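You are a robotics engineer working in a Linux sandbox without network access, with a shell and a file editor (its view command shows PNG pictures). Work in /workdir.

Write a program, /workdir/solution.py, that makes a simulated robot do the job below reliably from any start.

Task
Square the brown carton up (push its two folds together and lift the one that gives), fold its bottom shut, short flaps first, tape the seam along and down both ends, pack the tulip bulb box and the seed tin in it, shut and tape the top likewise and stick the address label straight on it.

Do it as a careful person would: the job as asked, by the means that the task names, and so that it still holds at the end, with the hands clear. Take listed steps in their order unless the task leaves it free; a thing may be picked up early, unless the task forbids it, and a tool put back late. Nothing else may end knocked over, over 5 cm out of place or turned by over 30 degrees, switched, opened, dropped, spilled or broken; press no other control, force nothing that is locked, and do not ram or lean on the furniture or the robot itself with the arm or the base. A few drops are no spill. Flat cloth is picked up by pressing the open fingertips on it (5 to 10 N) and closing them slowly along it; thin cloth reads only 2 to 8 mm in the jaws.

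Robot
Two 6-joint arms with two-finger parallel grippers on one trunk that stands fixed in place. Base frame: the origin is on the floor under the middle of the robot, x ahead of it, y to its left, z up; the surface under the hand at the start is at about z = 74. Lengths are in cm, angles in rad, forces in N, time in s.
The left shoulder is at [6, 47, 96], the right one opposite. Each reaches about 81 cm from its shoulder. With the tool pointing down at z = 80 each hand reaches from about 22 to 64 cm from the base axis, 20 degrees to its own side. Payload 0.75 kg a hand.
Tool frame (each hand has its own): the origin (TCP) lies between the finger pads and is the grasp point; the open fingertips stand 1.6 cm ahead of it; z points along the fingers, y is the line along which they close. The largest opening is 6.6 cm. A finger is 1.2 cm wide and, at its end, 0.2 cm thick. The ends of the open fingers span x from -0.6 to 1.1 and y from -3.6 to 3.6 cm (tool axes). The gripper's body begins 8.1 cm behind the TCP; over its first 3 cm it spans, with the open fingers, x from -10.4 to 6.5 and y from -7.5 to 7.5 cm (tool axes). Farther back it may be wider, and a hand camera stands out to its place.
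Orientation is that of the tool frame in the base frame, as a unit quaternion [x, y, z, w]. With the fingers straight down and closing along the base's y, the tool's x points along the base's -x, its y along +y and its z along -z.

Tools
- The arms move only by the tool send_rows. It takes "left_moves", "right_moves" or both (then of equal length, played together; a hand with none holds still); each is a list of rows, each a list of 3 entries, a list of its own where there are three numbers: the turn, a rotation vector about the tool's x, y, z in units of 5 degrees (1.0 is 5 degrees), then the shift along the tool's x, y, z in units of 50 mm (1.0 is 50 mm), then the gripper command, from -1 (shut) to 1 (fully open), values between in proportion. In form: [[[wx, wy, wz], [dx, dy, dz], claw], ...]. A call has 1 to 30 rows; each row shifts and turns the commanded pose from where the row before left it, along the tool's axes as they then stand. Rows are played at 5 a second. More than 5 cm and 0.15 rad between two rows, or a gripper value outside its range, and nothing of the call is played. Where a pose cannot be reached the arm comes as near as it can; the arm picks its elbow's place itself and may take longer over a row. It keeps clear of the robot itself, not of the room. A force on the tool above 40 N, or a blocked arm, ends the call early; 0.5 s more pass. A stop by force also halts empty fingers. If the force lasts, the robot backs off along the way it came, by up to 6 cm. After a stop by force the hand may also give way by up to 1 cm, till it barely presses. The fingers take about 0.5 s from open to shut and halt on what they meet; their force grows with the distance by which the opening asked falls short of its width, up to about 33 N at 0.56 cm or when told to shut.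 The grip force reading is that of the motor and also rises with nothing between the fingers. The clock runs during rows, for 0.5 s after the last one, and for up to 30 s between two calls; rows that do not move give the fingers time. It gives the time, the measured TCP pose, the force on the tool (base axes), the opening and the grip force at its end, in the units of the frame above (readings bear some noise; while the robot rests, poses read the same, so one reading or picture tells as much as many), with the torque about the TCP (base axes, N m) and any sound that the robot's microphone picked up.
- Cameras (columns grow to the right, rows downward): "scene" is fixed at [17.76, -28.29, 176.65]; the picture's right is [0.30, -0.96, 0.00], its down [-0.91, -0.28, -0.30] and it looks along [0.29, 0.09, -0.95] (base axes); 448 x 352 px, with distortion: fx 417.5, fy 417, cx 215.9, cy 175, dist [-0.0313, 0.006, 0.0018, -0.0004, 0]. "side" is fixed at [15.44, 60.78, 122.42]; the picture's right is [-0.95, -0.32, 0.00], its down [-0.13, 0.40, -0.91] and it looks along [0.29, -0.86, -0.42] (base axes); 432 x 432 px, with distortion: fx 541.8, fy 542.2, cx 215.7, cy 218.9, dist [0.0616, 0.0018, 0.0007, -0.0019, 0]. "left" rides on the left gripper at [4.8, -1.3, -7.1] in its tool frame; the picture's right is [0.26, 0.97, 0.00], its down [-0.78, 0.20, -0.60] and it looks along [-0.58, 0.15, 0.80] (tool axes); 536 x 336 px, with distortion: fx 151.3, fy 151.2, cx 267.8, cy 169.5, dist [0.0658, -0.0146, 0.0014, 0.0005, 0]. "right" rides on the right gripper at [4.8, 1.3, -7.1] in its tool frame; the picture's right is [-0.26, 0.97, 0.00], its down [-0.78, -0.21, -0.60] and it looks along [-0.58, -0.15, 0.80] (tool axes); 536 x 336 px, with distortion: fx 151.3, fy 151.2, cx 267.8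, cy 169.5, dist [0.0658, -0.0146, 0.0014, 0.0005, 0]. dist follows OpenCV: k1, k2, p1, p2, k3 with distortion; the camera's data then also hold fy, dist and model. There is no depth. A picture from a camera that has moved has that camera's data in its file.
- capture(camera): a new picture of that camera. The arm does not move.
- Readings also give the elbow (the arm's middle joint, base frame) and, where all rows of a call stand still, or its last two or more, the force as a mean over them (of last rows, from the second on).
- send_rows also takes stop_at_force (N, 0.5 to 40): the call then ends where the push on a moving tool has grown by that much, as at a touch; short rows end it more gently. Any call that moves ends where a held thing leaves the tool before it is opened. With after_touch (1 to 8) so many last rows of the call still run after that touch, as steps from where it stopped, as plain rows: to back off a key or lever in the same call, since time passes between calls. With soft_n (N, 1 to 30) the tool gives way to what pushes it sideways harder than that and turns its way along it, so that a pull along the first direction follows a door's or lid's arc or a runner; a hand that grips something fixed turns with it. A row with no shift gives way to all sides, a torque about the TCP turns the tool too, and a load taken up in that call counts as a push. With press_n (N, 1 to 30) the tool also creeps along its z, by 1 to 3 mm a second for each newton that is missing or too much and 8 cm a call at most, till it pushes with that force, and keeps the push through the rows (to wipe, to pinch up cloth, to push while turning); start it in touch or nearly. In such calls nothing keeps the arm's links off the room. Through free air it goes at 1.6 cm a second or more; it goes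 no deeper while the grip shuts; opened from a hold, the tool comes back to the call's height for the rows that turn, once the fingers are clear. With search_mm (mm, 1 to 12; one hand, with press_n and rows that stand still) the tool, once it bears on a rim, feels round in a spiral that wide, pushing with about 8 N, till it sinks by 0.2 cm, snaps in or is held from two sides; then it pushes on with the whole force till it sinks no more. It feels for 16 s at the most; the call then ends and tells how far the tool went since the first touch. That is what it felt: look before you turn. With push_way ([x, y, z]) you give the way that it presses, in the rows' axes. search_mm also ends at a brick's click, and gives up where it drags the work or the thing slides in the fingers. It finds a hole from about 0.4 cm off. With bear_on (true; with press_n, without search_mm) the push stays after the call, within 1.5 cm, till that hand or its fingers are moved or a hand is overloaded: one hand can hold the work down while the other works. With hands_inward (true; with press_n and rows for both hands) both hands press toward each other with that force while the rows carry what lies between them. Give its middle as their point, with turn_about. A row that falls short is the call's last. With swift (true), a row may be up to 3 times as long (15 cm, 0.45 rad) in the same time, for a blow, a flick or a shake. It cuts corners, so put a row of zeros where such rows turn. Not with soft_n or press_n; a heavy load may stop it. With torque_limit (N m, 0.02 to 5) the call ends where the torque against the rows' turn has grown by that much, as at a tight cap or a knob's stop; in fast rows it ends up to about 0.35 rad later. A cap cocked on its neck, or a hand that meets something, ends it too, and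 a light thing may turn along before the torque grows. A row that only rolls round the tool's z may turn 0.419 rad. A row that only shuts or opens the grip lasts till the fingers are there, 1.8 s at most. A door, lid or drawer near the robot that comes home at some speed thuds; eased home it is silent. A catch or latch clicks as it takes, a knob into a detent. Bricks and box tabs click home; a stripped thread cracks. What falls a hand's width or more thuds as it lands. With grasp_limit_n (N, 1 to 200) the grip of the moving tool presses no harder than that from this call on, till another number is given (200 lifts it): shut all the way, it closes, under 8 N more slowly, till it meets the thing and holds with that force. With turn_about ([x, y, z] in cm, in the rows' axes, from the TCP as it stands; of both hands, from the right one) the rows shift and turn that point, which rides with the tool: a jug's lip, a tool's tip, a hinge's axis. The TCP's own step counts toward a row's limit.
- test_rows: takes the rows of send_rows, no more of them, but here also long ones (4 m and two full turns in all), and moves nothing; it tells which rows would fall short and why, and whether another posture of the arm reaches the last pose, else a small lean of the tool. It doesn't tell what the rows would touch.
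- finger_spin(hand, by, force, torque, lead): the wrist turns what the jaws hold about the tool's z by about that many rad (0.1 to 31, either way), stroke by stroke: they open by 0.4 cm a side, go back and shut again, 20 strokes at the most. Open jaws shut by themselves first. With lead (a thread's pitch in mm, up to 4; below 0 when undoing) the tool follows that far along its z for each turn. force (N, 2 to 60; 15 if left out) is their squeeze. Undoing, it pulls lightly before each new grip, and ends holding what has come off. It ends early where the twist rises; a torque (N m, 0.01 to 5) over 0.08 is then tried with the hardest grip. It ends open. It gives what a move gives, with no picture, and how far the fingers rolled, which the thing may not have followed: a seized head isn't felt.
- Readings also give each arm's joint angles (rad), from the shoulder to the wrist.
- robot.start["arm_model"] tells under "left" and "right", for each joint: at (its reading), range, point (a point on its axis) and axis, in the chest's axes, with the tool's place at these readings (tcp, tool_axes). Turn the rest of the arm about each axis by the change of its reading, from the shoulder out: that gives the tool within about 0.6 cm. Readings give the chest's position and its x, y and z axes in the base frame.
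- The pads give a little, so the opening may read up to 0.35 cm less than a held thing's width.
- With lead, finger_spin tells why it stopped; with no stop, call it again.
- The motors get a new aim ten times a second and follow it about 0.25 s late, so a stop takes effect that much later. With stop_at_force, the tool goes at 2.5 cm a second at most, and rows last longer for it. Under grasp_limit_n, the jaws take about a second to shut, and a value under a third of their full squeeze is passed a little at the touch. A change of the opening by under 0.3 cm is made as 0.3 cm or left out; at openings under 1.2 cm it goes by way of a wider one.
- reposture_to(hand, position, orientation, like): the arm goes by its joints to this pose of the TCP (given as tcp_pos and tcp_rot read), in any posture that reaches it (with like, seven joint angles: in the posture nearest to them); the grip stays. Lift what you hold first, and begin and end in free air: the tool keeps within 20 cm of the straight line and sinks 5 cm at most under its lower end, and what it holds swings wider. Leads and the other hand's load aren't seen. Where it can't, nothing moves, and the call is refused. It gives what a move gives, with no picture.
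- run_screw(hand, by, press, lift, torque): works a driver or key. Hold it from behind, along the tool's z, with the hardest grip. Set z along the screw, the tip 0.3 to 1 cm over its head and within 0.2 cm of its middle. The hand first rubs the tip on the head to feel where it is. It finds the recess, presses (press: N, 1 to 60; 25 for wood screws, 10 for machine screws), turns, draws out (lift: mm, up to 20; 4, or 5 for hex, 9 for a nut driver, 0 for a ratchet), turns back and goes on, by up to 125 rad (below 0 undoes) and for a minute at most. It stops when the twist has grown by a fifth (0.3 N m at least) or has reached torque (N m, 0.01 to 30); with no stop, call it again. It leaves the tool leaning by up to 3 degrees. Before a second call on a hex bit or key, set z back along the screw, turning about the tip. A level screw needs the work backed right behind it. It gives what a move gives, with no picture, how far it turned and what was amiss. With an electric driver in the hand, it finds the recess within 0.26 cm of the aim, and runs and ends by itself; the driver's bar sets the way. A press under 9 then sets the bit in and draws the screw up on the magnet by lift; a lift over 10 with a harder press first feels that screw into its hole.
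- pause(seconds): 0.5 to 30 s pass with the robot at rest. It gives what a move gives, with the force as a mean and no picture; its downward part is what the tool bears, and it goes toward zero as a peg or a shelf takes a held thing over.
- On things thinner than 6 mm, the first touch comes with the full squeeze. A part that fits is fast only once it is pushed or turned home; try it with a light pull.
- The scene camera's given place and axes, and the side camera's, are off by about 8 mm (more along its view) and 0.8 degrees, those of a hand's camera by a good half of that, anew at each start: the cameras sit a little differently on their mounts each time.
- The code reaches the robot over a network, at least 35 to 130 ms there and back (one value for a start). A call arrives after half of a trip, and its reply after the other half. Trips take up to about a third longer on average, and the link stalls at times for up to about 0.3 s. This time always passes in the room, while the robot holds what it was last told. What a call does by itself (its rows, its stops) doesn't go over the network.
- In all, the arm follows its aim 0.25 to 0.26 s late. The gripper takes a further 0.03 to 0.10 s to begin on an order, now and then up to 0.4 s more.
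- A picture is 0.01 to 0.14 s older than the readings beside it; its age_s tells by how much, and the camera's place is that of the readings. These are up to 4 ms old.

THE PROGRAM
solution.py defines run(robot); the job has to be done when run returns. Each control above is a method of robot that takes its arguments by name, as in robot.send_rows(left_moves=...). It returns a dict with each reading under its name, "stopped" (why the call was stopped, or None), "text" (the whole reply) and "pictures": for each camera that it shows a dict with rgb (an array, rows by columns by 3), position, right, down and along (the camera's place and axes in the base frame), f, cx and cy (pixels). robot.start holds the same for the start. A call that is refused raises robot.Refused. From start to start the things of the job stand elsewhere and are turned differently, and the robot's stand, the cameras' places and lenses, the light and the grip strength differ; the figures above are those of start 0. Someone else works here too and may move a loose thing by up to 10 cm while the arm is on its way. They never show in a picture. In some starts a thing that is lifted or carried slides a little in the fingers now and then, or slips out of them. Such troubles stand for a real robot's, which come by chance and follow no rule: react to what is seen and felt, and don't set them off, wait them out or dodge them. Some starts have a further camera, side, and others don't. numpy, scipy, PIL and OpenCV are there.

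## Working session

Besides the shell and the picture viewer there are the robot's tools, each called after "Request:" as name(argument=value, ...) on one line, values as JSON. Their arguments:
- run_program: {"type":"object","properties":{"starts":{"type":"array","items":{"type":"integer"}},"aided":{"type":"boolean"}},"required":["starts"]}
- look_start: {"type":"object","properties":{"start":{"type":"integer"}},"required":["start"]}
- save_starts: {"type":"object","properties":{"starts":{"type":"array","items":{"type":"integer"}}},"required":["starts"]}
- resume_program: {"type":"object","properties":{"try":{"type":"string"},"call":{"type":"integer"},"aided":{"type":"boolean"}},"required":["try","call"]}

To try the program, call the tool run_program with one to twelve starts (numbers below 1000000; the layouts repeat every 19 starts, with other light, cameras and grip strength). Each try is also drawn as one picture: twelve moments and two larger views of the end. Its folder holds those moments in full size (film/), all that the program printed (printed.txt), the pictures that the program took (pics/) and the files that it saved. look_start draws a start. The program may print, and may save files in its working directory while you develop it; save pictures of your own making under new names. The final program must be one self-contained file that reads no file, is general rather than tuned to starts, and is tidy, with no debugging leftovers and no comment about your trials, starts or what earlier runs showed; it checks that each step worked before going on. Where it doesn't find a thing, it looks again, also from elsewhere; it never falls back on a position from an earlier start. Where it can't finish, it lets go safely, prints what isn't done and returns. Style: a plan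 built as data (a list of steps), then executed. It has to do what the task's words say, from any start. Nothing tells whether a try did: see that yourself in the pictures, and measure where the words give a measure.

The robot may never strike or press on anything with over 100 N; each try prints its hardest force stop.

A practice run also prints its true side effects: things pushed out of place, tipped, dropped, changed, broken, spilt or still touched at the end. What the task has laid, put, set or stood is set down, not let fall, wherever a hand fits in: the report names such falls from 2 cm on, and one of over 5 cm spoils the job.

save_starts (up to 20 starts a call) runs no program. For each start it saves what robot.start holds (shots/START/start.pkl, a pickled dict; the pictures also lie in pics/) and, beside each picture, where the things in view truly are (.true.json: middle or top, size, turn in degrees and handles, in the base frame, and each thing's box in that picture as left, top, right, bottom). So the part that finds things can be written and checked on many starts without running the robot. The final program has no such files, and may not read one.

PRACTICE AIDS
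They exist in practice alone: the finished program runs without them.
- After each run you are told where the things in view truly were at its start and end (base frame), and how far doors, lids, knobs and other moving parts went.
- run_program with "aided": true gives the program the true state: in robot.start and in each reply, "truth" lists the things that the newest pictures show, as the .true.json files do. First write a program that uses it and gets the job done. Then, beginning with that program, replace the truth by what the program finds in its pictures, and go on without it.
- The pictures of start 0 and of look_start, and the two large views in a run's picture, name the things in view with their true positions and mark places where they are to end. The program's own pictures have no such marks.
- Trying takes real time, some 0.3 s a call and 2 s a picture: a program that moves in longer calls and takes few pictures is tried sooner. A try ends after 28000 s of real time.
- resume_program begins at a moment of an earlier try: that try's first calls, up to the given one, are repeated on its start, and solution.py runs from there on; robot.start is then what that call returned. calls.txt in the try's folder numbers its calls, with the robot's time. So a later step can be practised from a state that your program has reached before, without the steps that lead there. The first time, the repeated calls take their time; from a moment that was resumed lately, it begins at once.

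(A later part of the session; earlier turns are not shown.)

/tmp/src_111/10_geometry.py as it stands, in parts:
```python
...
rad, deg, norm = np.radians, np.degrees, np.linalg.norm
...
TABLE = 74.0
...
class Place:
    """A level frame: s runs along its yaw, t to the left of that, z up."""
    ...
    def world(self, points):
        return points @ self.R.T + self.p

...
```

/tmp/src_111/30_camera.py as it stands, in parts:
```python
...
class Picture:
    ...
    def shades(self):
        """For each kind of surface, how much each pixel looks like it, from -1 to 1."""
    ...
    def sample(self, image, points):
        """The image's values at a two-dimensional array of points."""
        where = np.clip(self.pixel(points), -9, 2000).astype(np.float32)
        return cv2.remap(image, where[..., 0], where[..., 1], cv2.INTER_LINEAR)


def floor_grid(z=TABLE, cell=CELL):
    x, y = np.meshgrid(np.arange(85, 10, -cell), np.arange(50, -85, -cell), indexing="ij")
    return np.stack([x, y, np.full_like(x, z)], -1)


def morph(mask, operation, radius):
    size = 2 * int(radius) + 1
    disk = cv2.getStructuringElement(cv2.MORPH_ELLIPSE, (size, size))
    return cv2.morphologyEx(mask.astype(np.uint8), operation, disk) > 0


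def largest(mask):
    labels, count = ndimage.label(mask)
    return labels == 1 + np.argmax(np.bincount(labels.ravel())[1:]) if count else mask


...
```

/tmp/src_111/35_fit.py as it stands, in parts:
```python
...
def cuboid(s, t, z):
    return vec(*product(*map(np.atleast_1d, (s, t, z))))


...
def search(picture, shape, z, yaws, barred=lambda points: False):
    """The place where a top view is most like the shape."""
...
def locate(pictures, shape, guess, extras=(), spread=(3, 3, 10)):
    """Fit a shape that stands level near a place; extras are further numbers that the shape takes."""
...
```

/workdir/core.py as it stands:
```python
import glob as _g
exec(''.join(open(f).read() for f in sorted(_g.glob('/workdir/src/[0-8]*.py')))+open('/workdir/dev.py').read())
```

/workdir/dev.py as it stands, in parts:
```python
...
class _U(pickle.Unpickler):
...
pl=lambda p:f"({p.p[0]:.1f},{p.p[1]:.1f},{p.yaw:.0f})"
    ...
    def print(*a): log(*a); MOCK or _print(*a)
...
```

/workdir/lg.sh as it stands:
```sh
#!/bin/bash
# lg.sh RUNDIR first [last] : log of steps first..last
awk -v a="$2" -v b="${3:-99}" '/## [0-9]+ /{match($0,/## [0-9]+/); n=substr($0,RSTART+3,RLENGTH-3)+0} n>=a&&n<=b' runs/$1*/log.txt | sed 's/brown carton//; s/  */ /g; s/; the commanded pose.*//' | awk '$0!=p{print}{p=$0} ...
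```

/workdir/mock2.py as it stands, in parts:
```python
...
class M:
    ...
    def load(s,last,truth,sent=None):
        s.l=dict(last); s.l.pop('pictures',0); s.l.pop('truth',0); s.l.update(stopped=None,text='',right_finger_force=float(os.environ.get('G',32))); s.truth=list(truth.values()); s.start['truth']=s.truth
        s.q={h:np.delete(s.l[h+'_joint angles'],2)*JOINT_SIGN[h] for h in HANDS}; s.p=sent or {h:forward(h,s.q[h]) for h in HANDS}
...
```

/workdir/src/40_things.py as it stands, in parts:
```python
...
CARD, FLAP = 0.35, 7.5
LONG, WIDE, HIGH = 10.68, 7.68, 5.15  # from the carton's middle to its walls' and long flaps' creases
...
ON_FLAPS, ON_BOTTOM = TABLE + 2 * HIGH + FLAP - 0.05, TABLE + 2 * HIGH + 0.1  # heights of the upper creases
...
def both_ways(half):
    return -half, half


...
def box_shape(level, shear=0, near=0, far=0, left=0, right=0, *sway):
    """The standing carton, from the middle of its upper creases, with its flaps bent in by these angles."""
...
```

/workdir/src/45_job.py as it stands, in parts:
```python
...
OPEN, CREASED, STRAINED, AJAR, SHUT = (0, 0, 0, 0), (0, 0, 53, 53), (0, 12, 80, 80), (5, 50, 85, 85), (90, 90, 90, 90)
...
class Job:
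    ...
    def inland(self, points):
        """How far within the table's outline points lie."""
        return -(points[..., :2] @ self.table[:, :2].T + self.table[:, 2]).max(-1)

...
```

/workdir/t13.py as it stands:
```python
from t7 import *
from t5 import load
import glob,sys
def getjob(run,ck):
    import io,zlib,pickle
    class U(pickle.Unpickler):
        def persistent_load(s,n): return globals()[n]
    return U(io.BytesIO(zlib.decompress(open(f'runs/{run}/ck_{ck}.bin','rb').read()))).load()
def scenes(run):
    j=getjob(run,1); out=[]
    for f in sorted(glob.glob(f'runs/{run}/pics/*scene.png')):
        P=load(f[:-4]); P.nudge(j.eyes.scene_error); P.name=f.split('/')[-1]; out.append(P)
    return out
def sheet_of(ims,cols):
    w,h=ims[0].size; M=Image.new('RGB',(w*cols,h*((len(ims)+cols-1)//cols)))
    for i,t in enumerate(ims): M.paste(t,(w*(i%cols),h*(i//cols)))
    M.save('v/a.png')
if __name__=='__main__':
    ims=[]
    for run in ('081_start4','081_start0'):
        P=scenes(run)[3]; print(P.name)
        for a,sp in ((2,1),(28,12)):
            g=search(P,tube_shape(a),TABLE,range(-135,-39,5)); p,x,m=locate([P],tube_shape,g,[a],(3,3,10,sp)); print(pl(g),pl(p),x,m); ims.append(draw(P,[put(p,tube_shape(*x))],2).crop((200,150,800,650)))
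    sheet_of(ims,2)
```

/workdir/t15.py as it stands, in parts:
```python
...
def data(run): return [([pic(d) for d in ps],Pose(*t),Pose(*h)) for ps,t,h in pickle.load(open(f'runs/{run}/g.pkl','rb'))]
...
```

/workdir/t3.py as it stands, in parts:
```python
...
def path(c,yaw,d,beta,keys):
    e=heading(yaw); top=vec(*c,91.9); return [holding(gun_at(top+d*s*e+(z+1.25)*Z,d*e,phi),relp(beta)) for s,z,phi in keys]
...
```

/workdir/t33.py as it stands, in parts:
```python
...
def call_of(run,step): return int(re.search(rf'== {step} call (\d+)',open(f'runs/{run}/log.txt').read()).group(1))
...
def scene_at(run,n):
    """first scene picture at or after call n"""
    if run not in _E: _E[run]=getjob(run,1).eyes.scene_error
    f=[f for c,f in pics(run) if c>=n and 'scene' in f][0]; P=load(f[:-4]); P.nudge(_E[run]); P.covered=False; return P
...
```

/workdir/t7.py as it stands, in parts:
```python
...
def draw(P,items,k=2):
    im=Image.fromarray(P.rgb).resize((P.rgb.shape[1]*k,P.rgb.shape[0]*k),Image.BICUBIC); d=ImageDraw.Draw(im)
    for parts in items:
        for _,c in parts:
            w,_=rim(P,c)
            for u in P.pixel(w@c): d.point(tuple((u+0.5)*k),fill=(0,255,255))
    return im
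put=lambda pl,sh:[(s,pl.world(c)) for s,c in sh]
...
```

```bash
cd /workdir && python3 -c "
import numpy as np
np.set_printoptions(suppress=True,precision=2,linewidth=200)
D=np.load('runs/115_start59/data.npy')
for r in D[(D[:,1]>=553)&(D[:,1]<=590)&(D[:,2]==0)]: print(int(r[1]),'q',r[3:9],'cmd',r[9:15],'goal',r[15:21])
import glob
for d in sorted(glob.glob('runs/115_*')):
    D=np.load(d+'/data.npy')
    for st in (10,20):
        R=D[(D[:,0]==st)&(D[:,2]==0)]
        if len(R): r=R[-1]; print(d[-2:],st,'q',r[3:9],'q-goal',r[3:9]-r[15:21],'F',-r[23].round())
"; sed -n '561,563p' runs/115_start59/calls.txt | cut -c1-200; grep "\[ 56[0-9]" runs/115_start59/log.txt | cut -c1-250
```

```text
553 q [-0.91  0.7   1.62 -1.65  0.79  2.24] cmd [-0.9   0.7   1.62 -1.65  0.79  2.24] goal [-0.91  0.71  1.62 -1.64  0.79  2.24]
554 q [-0.91  0.71  1.62 -1.65  0.79  2.25] cmd [-0.9   0.73  1.63 -1.62  0.79  2.24] goal [-0.91  0.71  1.62 -1.64  0.79  2.24]
560 q [-0.91  0.71  1.62 -1.65  0.79  2.25] cmd [-0.9   0.7   1.62 -1.65  0.79  2.24] goal [-0.91  0.71  1.62 -1.64  0.79  2.24]
561 q [-0.98  1.2   0.5  -1.    1.    1.41] cmd [-0.98  1.21  0.46 -0.99  1.02  1.39] goal [-0.98  1.21  0.48 -0.99  1.01  1.39]
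562 q [-0.98  1.23  0.47 -1.02  0.99  1.44] cmd [-0.98  1.22  0.46 -1.02  0.99  1.44] goal [-0.98  1.25  0.48 -1.01  0.99  1.44]
563 q [-0.98  1.23  0.49 -0.98  0.99  1.45] cmd [-0.98  1.22  0.48 -0.98  0.99  1.44] goal [-0.98  1.25  0.48 -1.01  0.99  1.44]
32 10 q [-1.02  1.16  0.4  -0.91  0.98  1.17] q-goal [ 0.   -0.01  0.01  0.02 -0.   -0.03] F -24.0
36 10 q [-0.89  0.95  0.81 -1.11  0.76  1.31] q-goal [-0.   -0.   -0.01  0.01  0.   -0.01] F -23.0
50 10 q [-0.93  0.97  0.79 -1.03  0.69  1.24] q-goal [ 0.   -0.   -0.01  0.02 -0.   -0.02] F -23.0
50 20 q [-0.92  1.11  0.76 -1.17  0.76  1.5 ] q-goal [-0.    0.   -0.02  0.01 -0.    0.  ] F -20.0
52 10 q [-0.92  1.    0.72 -1.02  0.8   1.3 ] q-goal [-0.   -0.01  0.    0.01  0.   -0.02] F -23.0
52 20 q [-0.9   1.11  0.74 -1.16  0.86  1.58] q-goal [-0.    0.   -0.01  0.02 -0.01 -0.02] F -20.0
58 10 q [-0.88  1.17  0.34 -0.84  0.95  0.9 ] q-goal [ 0.   -0.09  0.14  0.02 -0.    0.02] F -23.0
58 20 q [-0.82  1.14  0.68 -1.19  0.84  1.38] q-goal [ 0.    0.   -0.02  0.01  0.   -0.  ] F -21.0
59 10 q [-0.99  1.02  0.69 -0.95  0.87  1.31] q-goal [ 0.   -0.01  0.02 -0.   -0.    0.  ] F -25.0
59 20 q [-0.98  1.23  0.49 -0.98  0.99  1.45] q-goal [ 0.   -0.02  0.01  0.03 -0.    0.01] F -1.0
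60 10 q [-0.92  1.02  0.68 -1.03  0.78  1.24] q-goal [ 0.   -0.    0.    0.01 -0.01 -0.02] F -26.0
60 20 q [-0.85  1.15  0.67 -1.17  0.82  1.5 ] q-goal [-0.   -0.    0.   -0.   -0.01  0.02] F -18.0
61 10 q [-0.87  0.96  0.79 -1.13  0.8   1.33] q-goal [ 0.   -0.01  0.01  0.   -0.01 -0.01] F -26.0
61 20 q [-0.81  1.17  0.62 -1.19  0.87  1.46] q-goal [-0.    0.01 -0.03  0.01  0.   -0.02] F -22.0
62 10 q [-0.91  1.03  0.65 -1.    0.81  1.27] q-goal [-0.   -0.01 -0.    0.01 -0.   -0.01] F -21.0
62 20 q [-0.84  1.1   0.78 -1.19  0.81  1.55] q-goal [ 0.   -0.   -0.    0.01  0.   -0.01] F -26.0
63 10 q [-0.91  0.95  0.82 -1.06  0.75  1.41] q-goal [ 0.   -0.01 -0.    0.   -0.   -0.01] F -25.0
63 20 q [-0.9   1.1   0.79 -1.19  0.76  1.61] q-goal [-0.   -0.   -0.01  0.01 -0.    0.  ] F -22.0
64 10 q [-0.95  1.03  0.68 -0.92  0.81  1.26] q-goal [ 0.   -0.01  0.    0.    0.   -0.01] F -24.0
65 10 q [-0.93  0.97  0.79 -1.02  0.76  1.32] q-goal [-0.   -0.01  0.01  0.   -0.    0.  ] F -20.0
65 20 q [-0.92  1.12  0.73 -1.14  0.85  1.53] q-goal [-0.   -0.01  0.    0.   -0.   -0.01] F -27.0
561 850.7 s send_rows
562 851.9 s send_rows
563 853.1 s send_rows
```

```bash
cd /workdir && W=150 ./lg.sh 115_start58 11 12 | grep -v "gun \[\|r tip\|see tape" | cut -c1-130 | awk 'NR<=48' | sed 's/ | backB.*wall/ wall/' | awk '{ if ($0 ~ /true \[/ && $0 !~ /held/) { r=($0 ~ /^RIP/)?"RIP":""; sub(/.*true/,""); print r, $0 } else print }'; grep "see standing" runs/115_start58/log.txt | sed 's/\[[^]]*\] m=/m=/; s/|.*wall/wall/' | sed -n '4,12p'; grep misfit runs/115_start58/log.txt
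```

```text
## 11 take the tape gun
 see standing carton (39.4,-13.7,-57) [ 0.9 90. 90. 90. 90. 0. 0.1] m=0.75 #332 | backB=90 frontB=90 frontT=4 leftB=90 leftW=89 ri
 see held [31.2 0.6 0.3 0. 0.4 0.6] m=0.40 #344 true 32.2 [0.2 0.4 0.9] roller err [0.7 0.5 0.2]
== 12 call 344 t 581
## 12 tape the bottom
  [-13.4 0.3 -4.9] lean -1 Mz 8
  [-12.6 -0.2 -4.5] lean -2 Mz 1
RIP  [-12.5 0.2 -4.8] lean -5 Mz -79
  [-12.5 0.4 -4.2] lean -5 Mz -62
  [-12.4 0.7 -3.2] lean -5 Mz -60
  [-12.5 0.7 -1.7] lean -5 Mz -64
  [-12.5 0.4 -0.8] lean -5 Mz -66
  [-12.2 0.6 0.3] lean -5 Mz -7
Trouble with 'tape the bottom': the tape did not stick to the left end
## 11 take the tape gun
 see standing carton (39.4,-13.8,-56) [ 0.9 90. 90. 90. 90. 0. 0.1] m=0.74 #374 | backB=90 frontB=90 leftB=90 leftW=89 rightB=90 c
 see held [29.8 0.8 0.4 0.6 0.1 0.2] m=0.35 #384 true 29.4 [0.3 0.4 0.8] roller err [0.6 0.3 0.2]
 see held [36.1 0.7 0.3 -0. 0.7 0.5] m=0.43 #388 true 36.1 [0.3 0.4 0.9] roller err [ 1. 0.3 -0.2]
## 12 tape the bottom
  [-13.6 0.4 -4.8] lean -1 Mz 7
  [-12.5 0.4 -4.4] lean -1 Mz -1
  [-12.3 0.8 -4.7] lean -4 Mz -82
  [-12.5 1. -3.7] lean -5 Mz -68
  [-12.3 1.2 -2.8] lean -4 Mz -67
  [-12.4 0.8 -1.9] lean -5 Mz -74
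  [-12.2 1. 0.3] lean -5 Mz -61
  [-11.5 1.1 0.9] lean -4 Mz 4
  [-14.1 0.9 -0.3] lean -2 Mz 1
  [-13.8 -1.1 -4.5] lean -1 Mz 5
  [-12.6 -0.9 -4.7] lean -2 Mz 6
RIP  [-12.5 -0.8 -4.9] lean -5 Mz -70
  [-12.3 -0.7 -4.3] lean -4 Mz -62
RIP  [-12.4 -0.5 -3.4] lean -5 Mz -65
  [-12.2 -0.5 -2. ] lean -4 Mz -65
RIP  [-12.3 -0.8 -0.4] lean -5 Mz -67
  [-11.8 -0.2 0.6] lean -5 Mz -2
  [-11.3 -0.8 2.7] lean -3 Mz 9
  [-8.9 -0.6 2.2] lean -4 Mz 5
RIP  [-9.2 -1. 1.3] lean -4 Mz 10
RIP  [-6.5 -0.8 1.4] lean -5 Mz 3
RIP  [-3.7 -0.6 1.4] lean -5 Mz 4
RIP  [-0.9 -0.4 1.4] lean -5 Mz 0
RIP  [ 1.6 -0.4 1.4] lean -5 Mz 0
RIP  [ 4.7 -0.4 1.4] lean -5 Mz -1
RIP  [ 7.4 -0.5 1.4] lean -5 Mz 7
RIP  [ 9.9 -0.7 1.4] lean -5 Mz 3
  [10.2 -0.3 2.7] lean -7 Mz 12
  [13.8 -0.1 1.3] lean -68 Mz 33
   see standing carton (39.9,-13.3,-58) m=0.92 #218 wall [-0.8 -8.2 -5.2] 0.2
   see standing carton (39.8,-13.5,-57) m=0.93 #257 wall [-0.6 -8.1 -5.2] 0.1
   see standing carton (39.4,-13.7,-57) m=0.75 #332 wall [-0.5 -8.  -5.2] -1.8
   see standing carton (39.4,-13.7,-57) m=0.75 #332 wall [-0.5 -8.  -5.2] -1.8
   see standing carton (39.4,-13.8,-56) m=0.74 #374 wall [-0.5 -8.  -5.2] -1.2
   see standing carton (39.4,-13.8,-56) m=0.74 #374 wall [-0.5 -8.  -5.2] -1.2
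   see standing carton (39.1,-14.2,-55) m=0.80 #487 wall [-0.6 -7.8 -5.2] -0.5
   see standing carton (39.1,-14.2,-54) m=0.80 #487 wall [-0.6 -7.8 -5.2] -0.5
   see standing carton (37.4,-3.2,-68) m=0.91 #513 wall [-0.8  7.2 -5.2] -0.6
   misfit [1. 3. 2. 0. 5. 3. 2. 0. 6. 1. 0. 1. 1. 4. 2. 1.]
```

```bash
cd /workdir && grep -H "held thing left" runs/1*/printed.txt | sed 's/runs.//; s/.printed.txt:Trouble with//; s/stopped in//; s/: the held.*//' | cut -c1-110; ls runs/115_start36; cat > t48.py <<'E'
from t33 import *
import os
for d in sorted(glob.glob('runs/11[15]_*')):
    run=d[5:]; out=[]
    for st in (15,16,17):
        if run=='115_start64' and st==17: j=getjob(run,16); P=scene_at(run,447)
        elif not os.path.exists(f'{d}/ck_{st}.bin'): continue
        else: j=getjob(run,st); P=scene_at(run,call_of(run,st))
        g=j.box.world(cuboid(np.arange(0.5-LONG,LONG-0.5,0.25),np.arange(0.5-WIDE,WIDE-0.5,0.25),-3))[None]
        out.append([int((P.sample(P.shades['metal'],g)>0).sum()/16),int((P.sample(P.shades['card'],g)<0.5).sum()/16)])
    if out: print(run,np.array(out).T.tolist())
E
python3 t48.py
```

```text
100_start12 'take the tape gun':  row 5 (right hand)
100_start3 'take the tape gun':  row 4 (right hand)
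101_start3 'tape the bottom':  row 8 (right hand)
101_start6 'stand the seed tin out of the way':  row 5 (left hand)
101_start6 'take the tape gun':  row 1 (right hand)
101_start6 letting go:  row 8 (right hand)
107_start39 'put the tape gun back':  row 5 (right hand)
111_start47 'take the tape gun':  row 7 (right hand)
111_start48 'put the tape gun back again':  row 10 (right hand)
111_start50 'stand the tulip bulb box out of the way':  row 5 (left hand)
112_start48 'stand the seed tin out of the way':  row 5 (left hand)
112_start54 'stand the tulip bulb box out of the way':  row 9 (left hand)
113_start54 'stand the tulip bulb box out of the way':  row 5 (left hand)
115_start36 'take the tape gun':  row 7 (right hand)
115_start36 'pack the seed tin':  row 7 (left hand)
115_start50 'put the tape gun back':  row 7 (right hand)
115_start59 letting go:  row 1 (right hand)
115_start59 'take the tape gun again':  row 14 (right hand)
115_start63 'stand the tulip bulb box out of the way':  row 5 (left hand)
115_start65 'take the tape gun again':  row 10 (right hand)
calls.txt
ck_1.bin
ck_10.bin
ck_11.bin
ck_12.bin
ck_13.bin
ck_14.bin
ck_15.bin
ck_16.bin
ck_17.bin
ck_2.bin
ck_3.bin
ck_4.bin
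ck_5.bin
ck_6.bin
ck_7.bin
ck_8.bin
ck_9.bin
data.npy
film
film.png
log.txt
pics
printed.txt
solution.py
111_start20 [[0, 58, 83], [0, 74, 104]]
111_start43 [[0, 62, 87], [8, 86, 130]]
111_start45 [[0, 65, 88], [3, 75, 123]]
111_start47 [[0, 53, 77], [0, 55, 98]]
111_start48 [[0, 56, 81], [0, 59, 105]]
111_start49 [[0, 71, 94], [0, 85, 123]]
111_start53 [[0, 65, 89], [8, 79, 127]]
111_start54 [[0, 67, 91], [4, 82, 125]]
115_start36 [[0, 69, 95], [1, 75, 121]]
115_start50 [[0, 66, 93], [2, 71, 115]]
115_start52 [[0, 61, 86], [4, 68, 112]]
115_start58 [[0, 56, 82], [2, 87, 119]]
115_start59 [[0, 66, 91], [2, 77, 127]]
115_start60 [[0, 63, 91], [0, 71, 114]]
115_start61 [[0, 65, 89], [2, 72, 116]]
115_start62 [[0, 59, 84], [1, 64, 105]]
115_start63 [[0, 66, 91], [1, 72, 115]]
115_start64 [[0, 42, 48], [3, 49, 78]]
115_start65 [[0, 68, 94], [0, 73, 117]]
```

```bash
cd /workdir && for r in 101_start6 111_start50 112_start48 112_start54 113_start54 115_start63; do echo == $r; grep -B4 -A4 "Trouble with 'stand the .*held thing" runs/$r/log.txt | grep "see \|Trouble" | cut -c1-90 | uniq | sed 's/  */ /g'; done; grep -B6 -A3 "fingers missed" runs/115_start50/log.txt | cut -c1-130; W=150 ./lg.sh 115_start52 23 23; grep -m1 "see tape gun" runs/115_start52/log.txt
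```

```text
== 101_start6
 see seed tin (24.7,14.6,-0) m=1.00 #75 err [ 0.6 -0.3] -22
 see seed tin (24.8,14.8,-0) m=1.00 #81 err [ 0.7 -0.1] -22
Trouble with 'stand the seed tin out of the way': stopped in row 5 (left hand): the held t
 see seed tin (25.0,14.3,-0) m=1.00 #92 err [ 0.7 -0.2] -19
 see seed tin (25.0,14.4,-0) m=1.00 #97 err [ 0.7 -0.1] -19
== 111_start50
 see tulip bulb box (26.3,6.8,112) m=1.00 #65 err [-0.4 0.2] 0
Trouble with 'stand the tulip bulb box out of the way': stopped in row 5 (left hand): the 
 see tulip bulb box (26.1,6.2,113) m=1.00 #77 err [-0.1 -0.1] 1
 see tulip bulb box (25.9,6.5,113) m=1.00 #85 err [-0.3 0.2] 1
== 112_start48
 see seed tin (35.5,22.0,-0) m=1.00 #88 err [0.2 0.1] 22
Trouble with 'stand the seed tin out of the way': stopped in row 5 (left hand): the held t
 see seed tin (35.6,22.3,-0) m=1.00 #100 err [0.2 0.2] 27
 see seed tin (35.6,22.3,-0) m=1.00 #108 err [0.2 0.2] 27
== 112_start54
 see tulip bulb box (45.9,0.4,90) m=1.00 #65 err [ 0.1 -0.1] -0
Trouble with 'stand the tulip bulb box out of the way': stopped in row 9 (left hand): the 
 see tulip bulb box (48.7,5.9,100) m=0.93 #77 err [ 0.1 -0.2] -1
 see tulip bulb box (48.6,6.1,100) m=1.00 #83 err [ 0. -0.] -1
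== 113_start54
 see tulip bulb box (45.8,0.4,90) m=1.00 #65 err [ 0. -0.1] -0
Trouble with 'stand the tulip bulb box out of the way': stopped in row 5 (left hand): the 
 see tulip bulb box (45.8,0.4,89) m=0.93 #77 err [ 0. -0.1] -1
 see tulip bulb box (45.8,0.4,89) m=1.00 #85 err [ 0. -0.1] -1
== 115_start63
 see tulip bulb box (29.3,4.0,-4) m=1.00 #65 err [ 0.6 -0.3] 0
Trouble with 'stand the tulip bulb box out of the way': stopped in row 5 (left hand): the 
 see tulip bulb box (29.2,3.8,-3) m=1.00 #77 err [ 0.7 -0.5] -0
 see tulip bulb box (29.0,4.0,-4) m=1.00 #83 err [ 0.5 -0.3] -1
   see standing carton (34.2,-4.6,-75) [-0.8  0.4  1.4  0.5  0.7  0.   0. ] m=0.95 #444 |  wall [ 0.3  7.7 -5.2] -0.0
   floor 0.0
   see tulip bulb box (37.8,30.1,172)  m=0.95 #444 err [-0.5  0.2] 0
   az 5.1
   see tulip bulb box (37.7,29.8,172)  m=0.58 #449 err [-6.2  1.3] 0
 l tip [37.8 30.1 79.2] err [-0.19  0.08 -0.24] [ 0.2  0.2 -0.3] F [-2.  0.  1.] w 0.0
Trouble with 'pack the tulip bulb box': the fingers missed the tulip bulb box
## 15 pack the tulip bulb box
   see standing carton (34.2,-4.6,-75) [-0.8  0.4  1.2  0.4  0.6  0.   0. ] m=0.95 #457 |  wall [ 0.3  7.8 -5.2] 0.0
   floor 0.0
## 23 put the tape gun back again
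 gun [46.5, -64.5, 101.9] 29.0 69 [77.7, 108.7]
 r tip [ 48.7 -63.8 101.1] err [0.03 0.06 0.07] [-0.1 -0. 0.1] F [-1. 0. -2.] w 2.17
 gun [33.6, -72.9, 76.8] 32.0 1 [73.9, 80.0]
 r tip [ 36.2 -71.8 76. ] err [ 0. -0.21 0.47] [-0.3 -0.5 -0.4] F [-4. 2. 13.] w 2.17
 see tape gun (35.1,-72.1,32) [0] m=0.69 #648 err [1.5 0.9] 0
 see standing carton (36.3,-11.0,-67) [-0.3 90. 90. 90. 90. 0. 0. ] m=0.86 #648 | wall [-0.4 6.7 -5.2] -0.0
== 24 call 648 t 985
   see tape gun (36.0,-72.0,33) [0] m=0.71 #57 err [1.3 1. ] -1
```

```bash
cd /workdir; cp -r src /tmp/src_115; cat t7.py | head -12; cat > t49.py <<'E'
from t33 import *
run='115_start36'; j=getjob(run,17); ims=[]
top = [("card", cuboid(both_ways(LONG), both_ways(WIDE), 0))]
for n in (543,604):
    P=scene_at(run,n); g=search(P,top,ON_BOTTOM,-65+np.arange(-60,61,10)); print(pl(g))
    ims.append(draw(P,[put(g,top)],1)); ims.append(Image.fromarray(((P.shades['card']+1)*127).astype(np.uint8)).convert('RGB'))
sheet_of(ims[:2],2)
E
python3 t49.py; grep -h "see \(tulip\|seed\)" runs/11[15]_*/log.txt | grep -o "m=[0-9.]*" | sort | uniq -c | head -20 | tr '\n' ' '
```

```text
from lay3 import *
from PIL import Image,ImageDraw
import time
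def draw(P,items,k=2):
    im=Image.fromarray(P.rgb).resize((P.rgb.shape[1]*k,P.rgb.shape[0]*k),Image.BICUBIC); d=ImageDraw.Draw(im)
    for parts in items:
        for _,c in parts:
            w,_=rim(P,c)
            for u in P.pixel(w@c): d.point(tuple((u+0.5)*k),fill=(0,255,255))
    return im
put=lambda pl,sh:[(s,pl.world(c)) for s,c in sh]
if __name__=='__main__':
(34.0,-18.5,-5)
(34.5,-18.5,-5)
      3 m=0.00       1 m=0.03       1 m=0.33       1 m=0.38       3 m=0.42       1 m=0.46       3 m=0.50       1 m=0.58       1 m=0.68       1 m=0.75       6 m=0.77       1 m=0.78       4 m=0.82       5 m=0.84       2 m=0.85       2 m=0.86       1 m=0.87       8 m=0.88       7 m=0.89       2 m=0.90 
```

View /workdir/v/a.png

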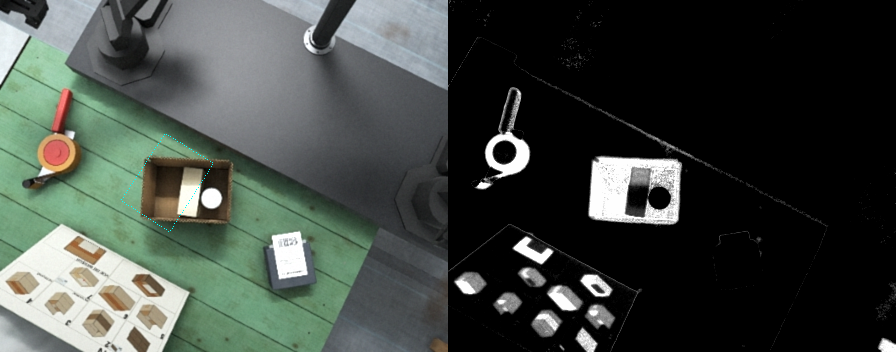

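```bash
cd /workdir && cat ed.py; cat lay3.py | head -8; cat > t50.py <<'E'
from t33 import *
import os
from multiprocessing import Pool
def one(a):
    run,st=a; j=getjob(run,st)
    try: P=scene_at(run,call_of(run,st))
    except IndexError: return None
    P.covered=st in (11,21)
    flaps=j.flaps; level,shut=j.box.p[2],flaps==SHUT
    bends = [0.1] * 4 if shut else (20 if flaps == AJAR else 1.5, 5 + flaps[1], 3, 3)
    spread = 2, 2, 8, 8 if level == ON_FLAPS and not shut else 1, *bends, 0.12, 0.12
    f=lambda g:locate([P], lambda *x: box_shape(level, *x), g, (0, *flaps, 0, 0), spread)
    ref=f(j.box); yaw=j.box.yaw+12
    top = [("card", cuboid(both_ways(LONG), both_ways(WIDE), 0))]
    a=f(search(P, top, level, yaw + np.arange(-60, 61, 10)))
    grid = floor_grid((TABLE + level + FLAP * (not shut)) / 2)
    card = (P.sample(P.shades["card"], grid) > 0) & (j.inland(grid) > -8)
    mid = grid[largest(morph(ndimage.binary_fill_holes(card), cv2.MORPH_OPEN, 8))].mean(0)
    b=max((f(Place((*mid[:2],level),yaw+by)) for by in (0,-25,25)),key=lambda r:r[2])
    return run,st,ref[2],a[2],norm(a[0].p-ref[0].p),b[2],norm(b[0].p-ref[0].p),norm((mid-ref[0].p)[:2])
if __name__=='__main__':
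    A=[(os.path.basename(d),st) for d in sorted(glob.glob('runs/11[15]_*')) for st in (8,9,11,14,15,17,18,19,21,24) if os.path.exists(f'{d}/ck_{st}.bin')]
    R=[r for r in Pool(4).map(one,A) if r]
    for st in (8,9,11,14,15,17,18,19,21,24):
        E=np.array([r[2:] for r in R if r[1]==st]); print(st,len(E),'ref min',E[:,0].min().round(2),'search fails',(E[:,2]>0.7).sum(),'centroid fails',(E[:,4]>0.7).sum(),'both',((E[:,2]>0.7)&(E[:,4]>0.7)).sum(),'centroid off',E[:,5].mean().round(1),E[:,5].max().round(1))
E
time python3 t50.py
```

```text
def sub(f,a,b,n=1):
    import glob
    f=glob.glob(f'/workdir/src/{f}*')[0] if f[0].isdigit() else f
    s=open(f).read(); assert a in s,(f,a); open(f,'w').write(s.replace(a,b) if n==0 else s.replace(a,b,n))
def func(f,name,new):
    """replace a top-level def (or method, if name starts with spaces)"""
    import glob,re
    f=glob.glob(f'/workdir/src/{f}*')[0]; s=open(f).read(); ind=name[:len(name)-len(name.lstrip())]
    m=re.search(r'^'+ind+r'def '+name.strip()+r'\(.*\n(?:(?:'+ind+r'[ \t].*)?\n)*',s,re.M); assert m,name
    old=m.group(0); tail=old[len(old.rstrip('\n')):]
    open(f,'w').write(s[:m.start()]+(new.strip('\n')+tail if new else '')+s[m.end():])
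from core import *
import pickle,json
def layout(n):
    s=pickle.load(open(f'shots/{n}/start.pkl','rb')); T={}
    import glob
    for f in sorted(glob.glob(f'shots/{n}/pics/*.true.json')): T.update({t['name']:t for t in json.load(open(f))['things']})
    if 'brown carton left wall' in T:
        t=T['brown carton left wall']; yaw=azimuth(vec(*t['axis']))+90; L=vec(*t['centre'][:2],TABLE)-7.68*heading(yaw)
8 23 ref min 0.76 search fails 21 centroid fails 0 both 0 centroid off 2.3 6.1
9 22 ref min 0.76 search fails 17 centroid fails 0 both 0 centroid off 1.4 3.9
11 20 ref min 0.72 search fails 7 centroid fails 0 both 0 centroid off 1.4 3.8
14 20 ref min 0.69 search fails 2 centroid fails 0 both 0 centroid off 1.5 3.3
15 19 ref min 0.82 search fails 6 centroid fails 0 both 0 centroid off 1.4 3.6
17 18 ref min 0.77 search fails 16 centroid fails 0 both 0 centroid off 1.3 1.7
18 17 ref min 0.81 search fails 16 centroid fails 0 both 0 centroid off 1.2 1.8
19 17 ref min 0.71 search fails 4 centroid fails 0 both 0 centroid off 0.8 1.0
21 17 ref min 0.76 search fails 0 centroid fails 0 both 0 centroid off 1.3 3.2
24 15 ref min 0.79 search fails 0 centroid fails 0 both 0 centroid off 0.8 1.0
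real	0m30.448s
user	0m57.373s
sys	0m1.365s
```

```bash
cd /workdir && cat ma.sh; cat mock2.py | head -70; cat mock_extra.py
```

```text
#!/bin/bash
export OMP_NUM_THREADS=1 OPENBLAS_NUM_THREADS=1
python3 mock2.py 0 1 2 3 4 5 6 7 8 9 > /tmp/m1.txt 2>&1 &
python3 mock2.py 10 11 12 13 14 15 16 17 18 > /tmp/m2.txt 2>&1; wait; cat /tmp/m1.txt /tmp/m2.txt | sed "s/'//g; s/leaflet \[.*\]))\]//; s/calls //; s/rows //"
import sys,pickle,json,numpy as np,os,io,contextlib,traceback,glob,time
os.environ['MOCK']='1'
ns={'__name__':'sol'}; exec(compile(open('solution.py').read(),'solution.py','exec'),ns); globals().update({k:v for k,v in ns.items() if not k.startswith('__')})
from scipy.spatial import cKDTree
def blk(x,y,z): return np.stack(np.meshgrid(*[np.linspace(a,b,int((b-a)/1.5)+2) for a,b in (x,y,z)]),-1).reshape(-1,3)
BODY=np.vstack([blk((-1.3,1.3),(-7.5,7.5),(-9.8,-7.5)),blk((-10.6,-2),(-2.3,2.3),(-14,-10)),blk((2,5.3),(-2,2),(-9.3,-7.2)),blk((6.4,6.5),(-2,2),(-8.4,-8.3)),blk((-2.5,2.5),(-3,3),(-22,-10))])
def cloud(h,q,w):
    P,J=chain(h,q); f=np.array([[x*(0.6+0.28*min(d,7)),y*(w/2+k*(0.2+0.33*min(d,6))),1.6-d] for d in range(10) for x in (-1,0,1) for y in (-1,1) for k in (0,1)])
    arm=[p+d for p in np.linspace(J[2][0],J[4][0],12) for d in 2.5*np.vstack([np.eye(3),-np.eye(3)])]
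    return np.vstack([np.vstack([BODY,f])@P.R.T+P.p,arm])
def where(): return [f.name+':'+str(f.lineno) for f in traceback.extract_stack() if f.filename=='solution.py' and f.lineno>L0 and f.lineno<L1][-1:]
src=open('solution.py').read().split('\n'); L0=[i for i,l in enumerate(src) if 'squaring the carton' in l][0]; L1=[i for i,l in enumerate(src) if 'development harness' in l][0]
class M:
    class Refused(Exception): pass
    job=None; step=0
    def __init__(s,a):
        s.start=pickle.load(open(f'shots/{a}/start.pkl','rb')); T={}
        for f in sorted(glob.glob(f'shots/{a}/pics/*.true.json')): T.update({t['name']:t for t in json.load(open(f))['things']})
        s.load(s.start,T); s.n=0; s.near={}; s.m=9; s.rows=0; s.T=T
    def load(s,last,truth,sent=None):
        s.l=dict(last); s.l.pop('pictures',0); s.l.pop('truth',0); s.l.update(stopped=None,text='',right_finger_force=float(os.environ.get('G',32))); s.truth=list(truth.values()); s.start['truth']=s.truth
        s.q={h:np.delete(s.l[h+'_joint angles'],2)*JOINT_SIGN[h] for h in HANDS}; s.p=sent or {h:forward(h,s.q[h]) for h in HANDS}
    def warn(s,what,d):
        w=where(); k=f"{s.step}.{w[0].split(':')[0] if w else ''} {what}"; s.near[k]=round(min(float(d),s.near.get(k,9)),2 if 'room' in what else 1)
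    def send_rows(s,**k):
        for i in range(max(len(k.get(h+'_moves',[])) for h in HANDS)):
          C={}
          for h in HANDS:
            for w,d,g in k.get(h+'_moves',[])[i:i+1]:
                assert norm(d)<=1.0001 and norm(w)*rad(5)<=0.1501 and abs(g)<=1,(w,d,g)
                p,R=s.p[h]; s.p[h]=Pose(p+R@np.array(d)*5,R@rot(np.array(w)*rad(5))); q=inverse(h,s.p[h],s.q[h]); s.rows+=1
                if np.abs(q-s.q[h]).max()>0.45: s.warn(h[0]+' jump room',-np.abs(q-s.q[h]).max())
                s.q[h]=q
                if room(q)<0.02: s.warn(h[0]+' room'+str(np.argmin(np.r_[np.minimum(q-JOINT_LOW,JOINT_HIGH-q),abs(q[4])-0.1])),room(q))
                s.l[h+'_gripper_width']=min(max(3.3*(g+1),s.floor(h)),4.4 if 'pin_short' in str(where()) or 'spread' in str(where()) else 9)
                j=s.job
                if j and j.label and j.gun and j.leaflet is not None:
                    C[h]=c=cloud(h,s.q[h],s.l[h+'_gripper_width']); c[:,2]+=max(0,74-c[:,2].min()); B={'stand':[STAND],'leaflet':j.leaflet}; w=(where() or [''])[0].split(':')[0]
                    if h=='right' and j.rig.right.lever.any(): g=np.vstack([drum(12.4,2.5,(-2.5,2.5),5.5),drum(23.45,-3.27,(-2.6,2.6),1.25)]); c=np.vstack([c,(g@j.held.R.T+j.held.p)@s.p[h].R.T+s.p[h].p])
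                    if w!='take_label': B['feeder']=feeder_blocks(j.label)
                    else: B['feeder']=feeder_blocks(j.label)[:1]; B['box']=[Block(j.box,both_ways(LONG+0.2),both_ways(WIDE+0.2),(-11,0.3))]
                    if w not in('take_gun','return_gun') and j.held is None: B['gun']=gun_blocks(j.gun)
                    if w!='carry': B.update({it.name[:3]:[item_block(it,p)] for it,p in j.items.items() if p.p[2]==TABLE})
                    for n,bs in B.items():
                        d=min([b.distance(c).min() for b in bs]+[9])
                        if d<(0.7 if w!='take_label' or n!='feeder' else -0.2):
                            s.warn(h[0]+' '+n,d)
                            if os.environ.get('D'): i=np.argmin(np.min([b.distance(c) for b in bs],0)); print(s.step,h,n,round(d,1),c[i].round(1),((c[i]-s.p[h].p)@s.p[h].R).round(1),s.p[h].p.round(1),file=sys.stderr)
            s.l[h+'_joint angles']=list(np.insert(s.q[h]*JOINT_SIGN[h],2,0))
          if norm(s.p['left'].p-s.p['right'].p)<30:
            A,B=[C[h] if h in C else cloud(h,s.q[h],s.l[h+'_gripper_width']) for h in HANDS]; d=cKDTree(A).query(B,distance_upper_bound=3)[0].min()
            if d<1.0: s.warn('hands',d)
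        for h in HANDS: s.l[h+'_joint angles']=list(np.insert(s.q[h]*JOINT_SIGN[h],2,0))
        s.n+=1; return dict(s.l,text='heard: rip, snap' if 'roll' in (where() or [''])[0] else '')
    def floor(s,h):
        w=[f.name for f in traceback.extract_stack()]; return 5.3 if 'carry' in w else 2.2 if h=='right' and ('take_gun' in w or 'tape_seam' in w or 'return_gun' in w) else 0
    def reposture_to(s,hand,position,orientation,like):
        s.p[hand]=Pose(np.array(position),Rotation.from_quat(orientation).as_matrix()); s.q[hand]=np.delete(like,2)*JOINT_SIGN[hand]; return s.send_rows()
    def capture(s,camera): return {'pictures':s.start['pictures'],'truth':s.truth}
    def pause(s,seconds): return dict(s.l)
if not os.environ.get('FF'): ns['STIFFNESS']=STIFFNESS*1e3; ns['SAG']=0*SAG; ns['FRICTION']=0*FRICTION
def ideal(m):
    T=m.T; J=ns['Job']
    def lying(j):
        if j.flat is None:
            n='brown carton left wall' if 'brown carton left wall' in T else 'brown carton back wall'; t=T[n]; yaw=azimuth(vec(*t['axis']))+90
            j.flat=Place(vec(*t['centre'][:2],TABLE)-(7.68 if 'left' in n else 26)*heading(yaw),wrap(yaw)); j.angle=2
    def item(j,it): t=T[it.name]; return j.items.setdefault(it,Place((*t['centre'][:2],TABLE),t['yaw']))
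    def label(j): l=T['address label']; j.label=Place(l['centre'],l['yaw']+90)
    G=json.load(open('guns.json'))
def _ba(j,place,*h):
    if h==(3,4): return 30
    return sum(it.length*it.width for it,p in j.items.items() if p.p[2]!=TABLE)
J.bright_area=_ba
J.find=lambda j,name,*a:(j.box.moved(t=3.4),0)
def _fb(j,near,flaps,lookouts=(),o=J.find_box):
    o(j,near,flaps)
    if os.environ.get('OFF') and not hasattr(j,'_o'): j._o=1; j.box=j.box.moved(*eval(os.environ['OFF']))
    return 0
J.find_box=_fb
```

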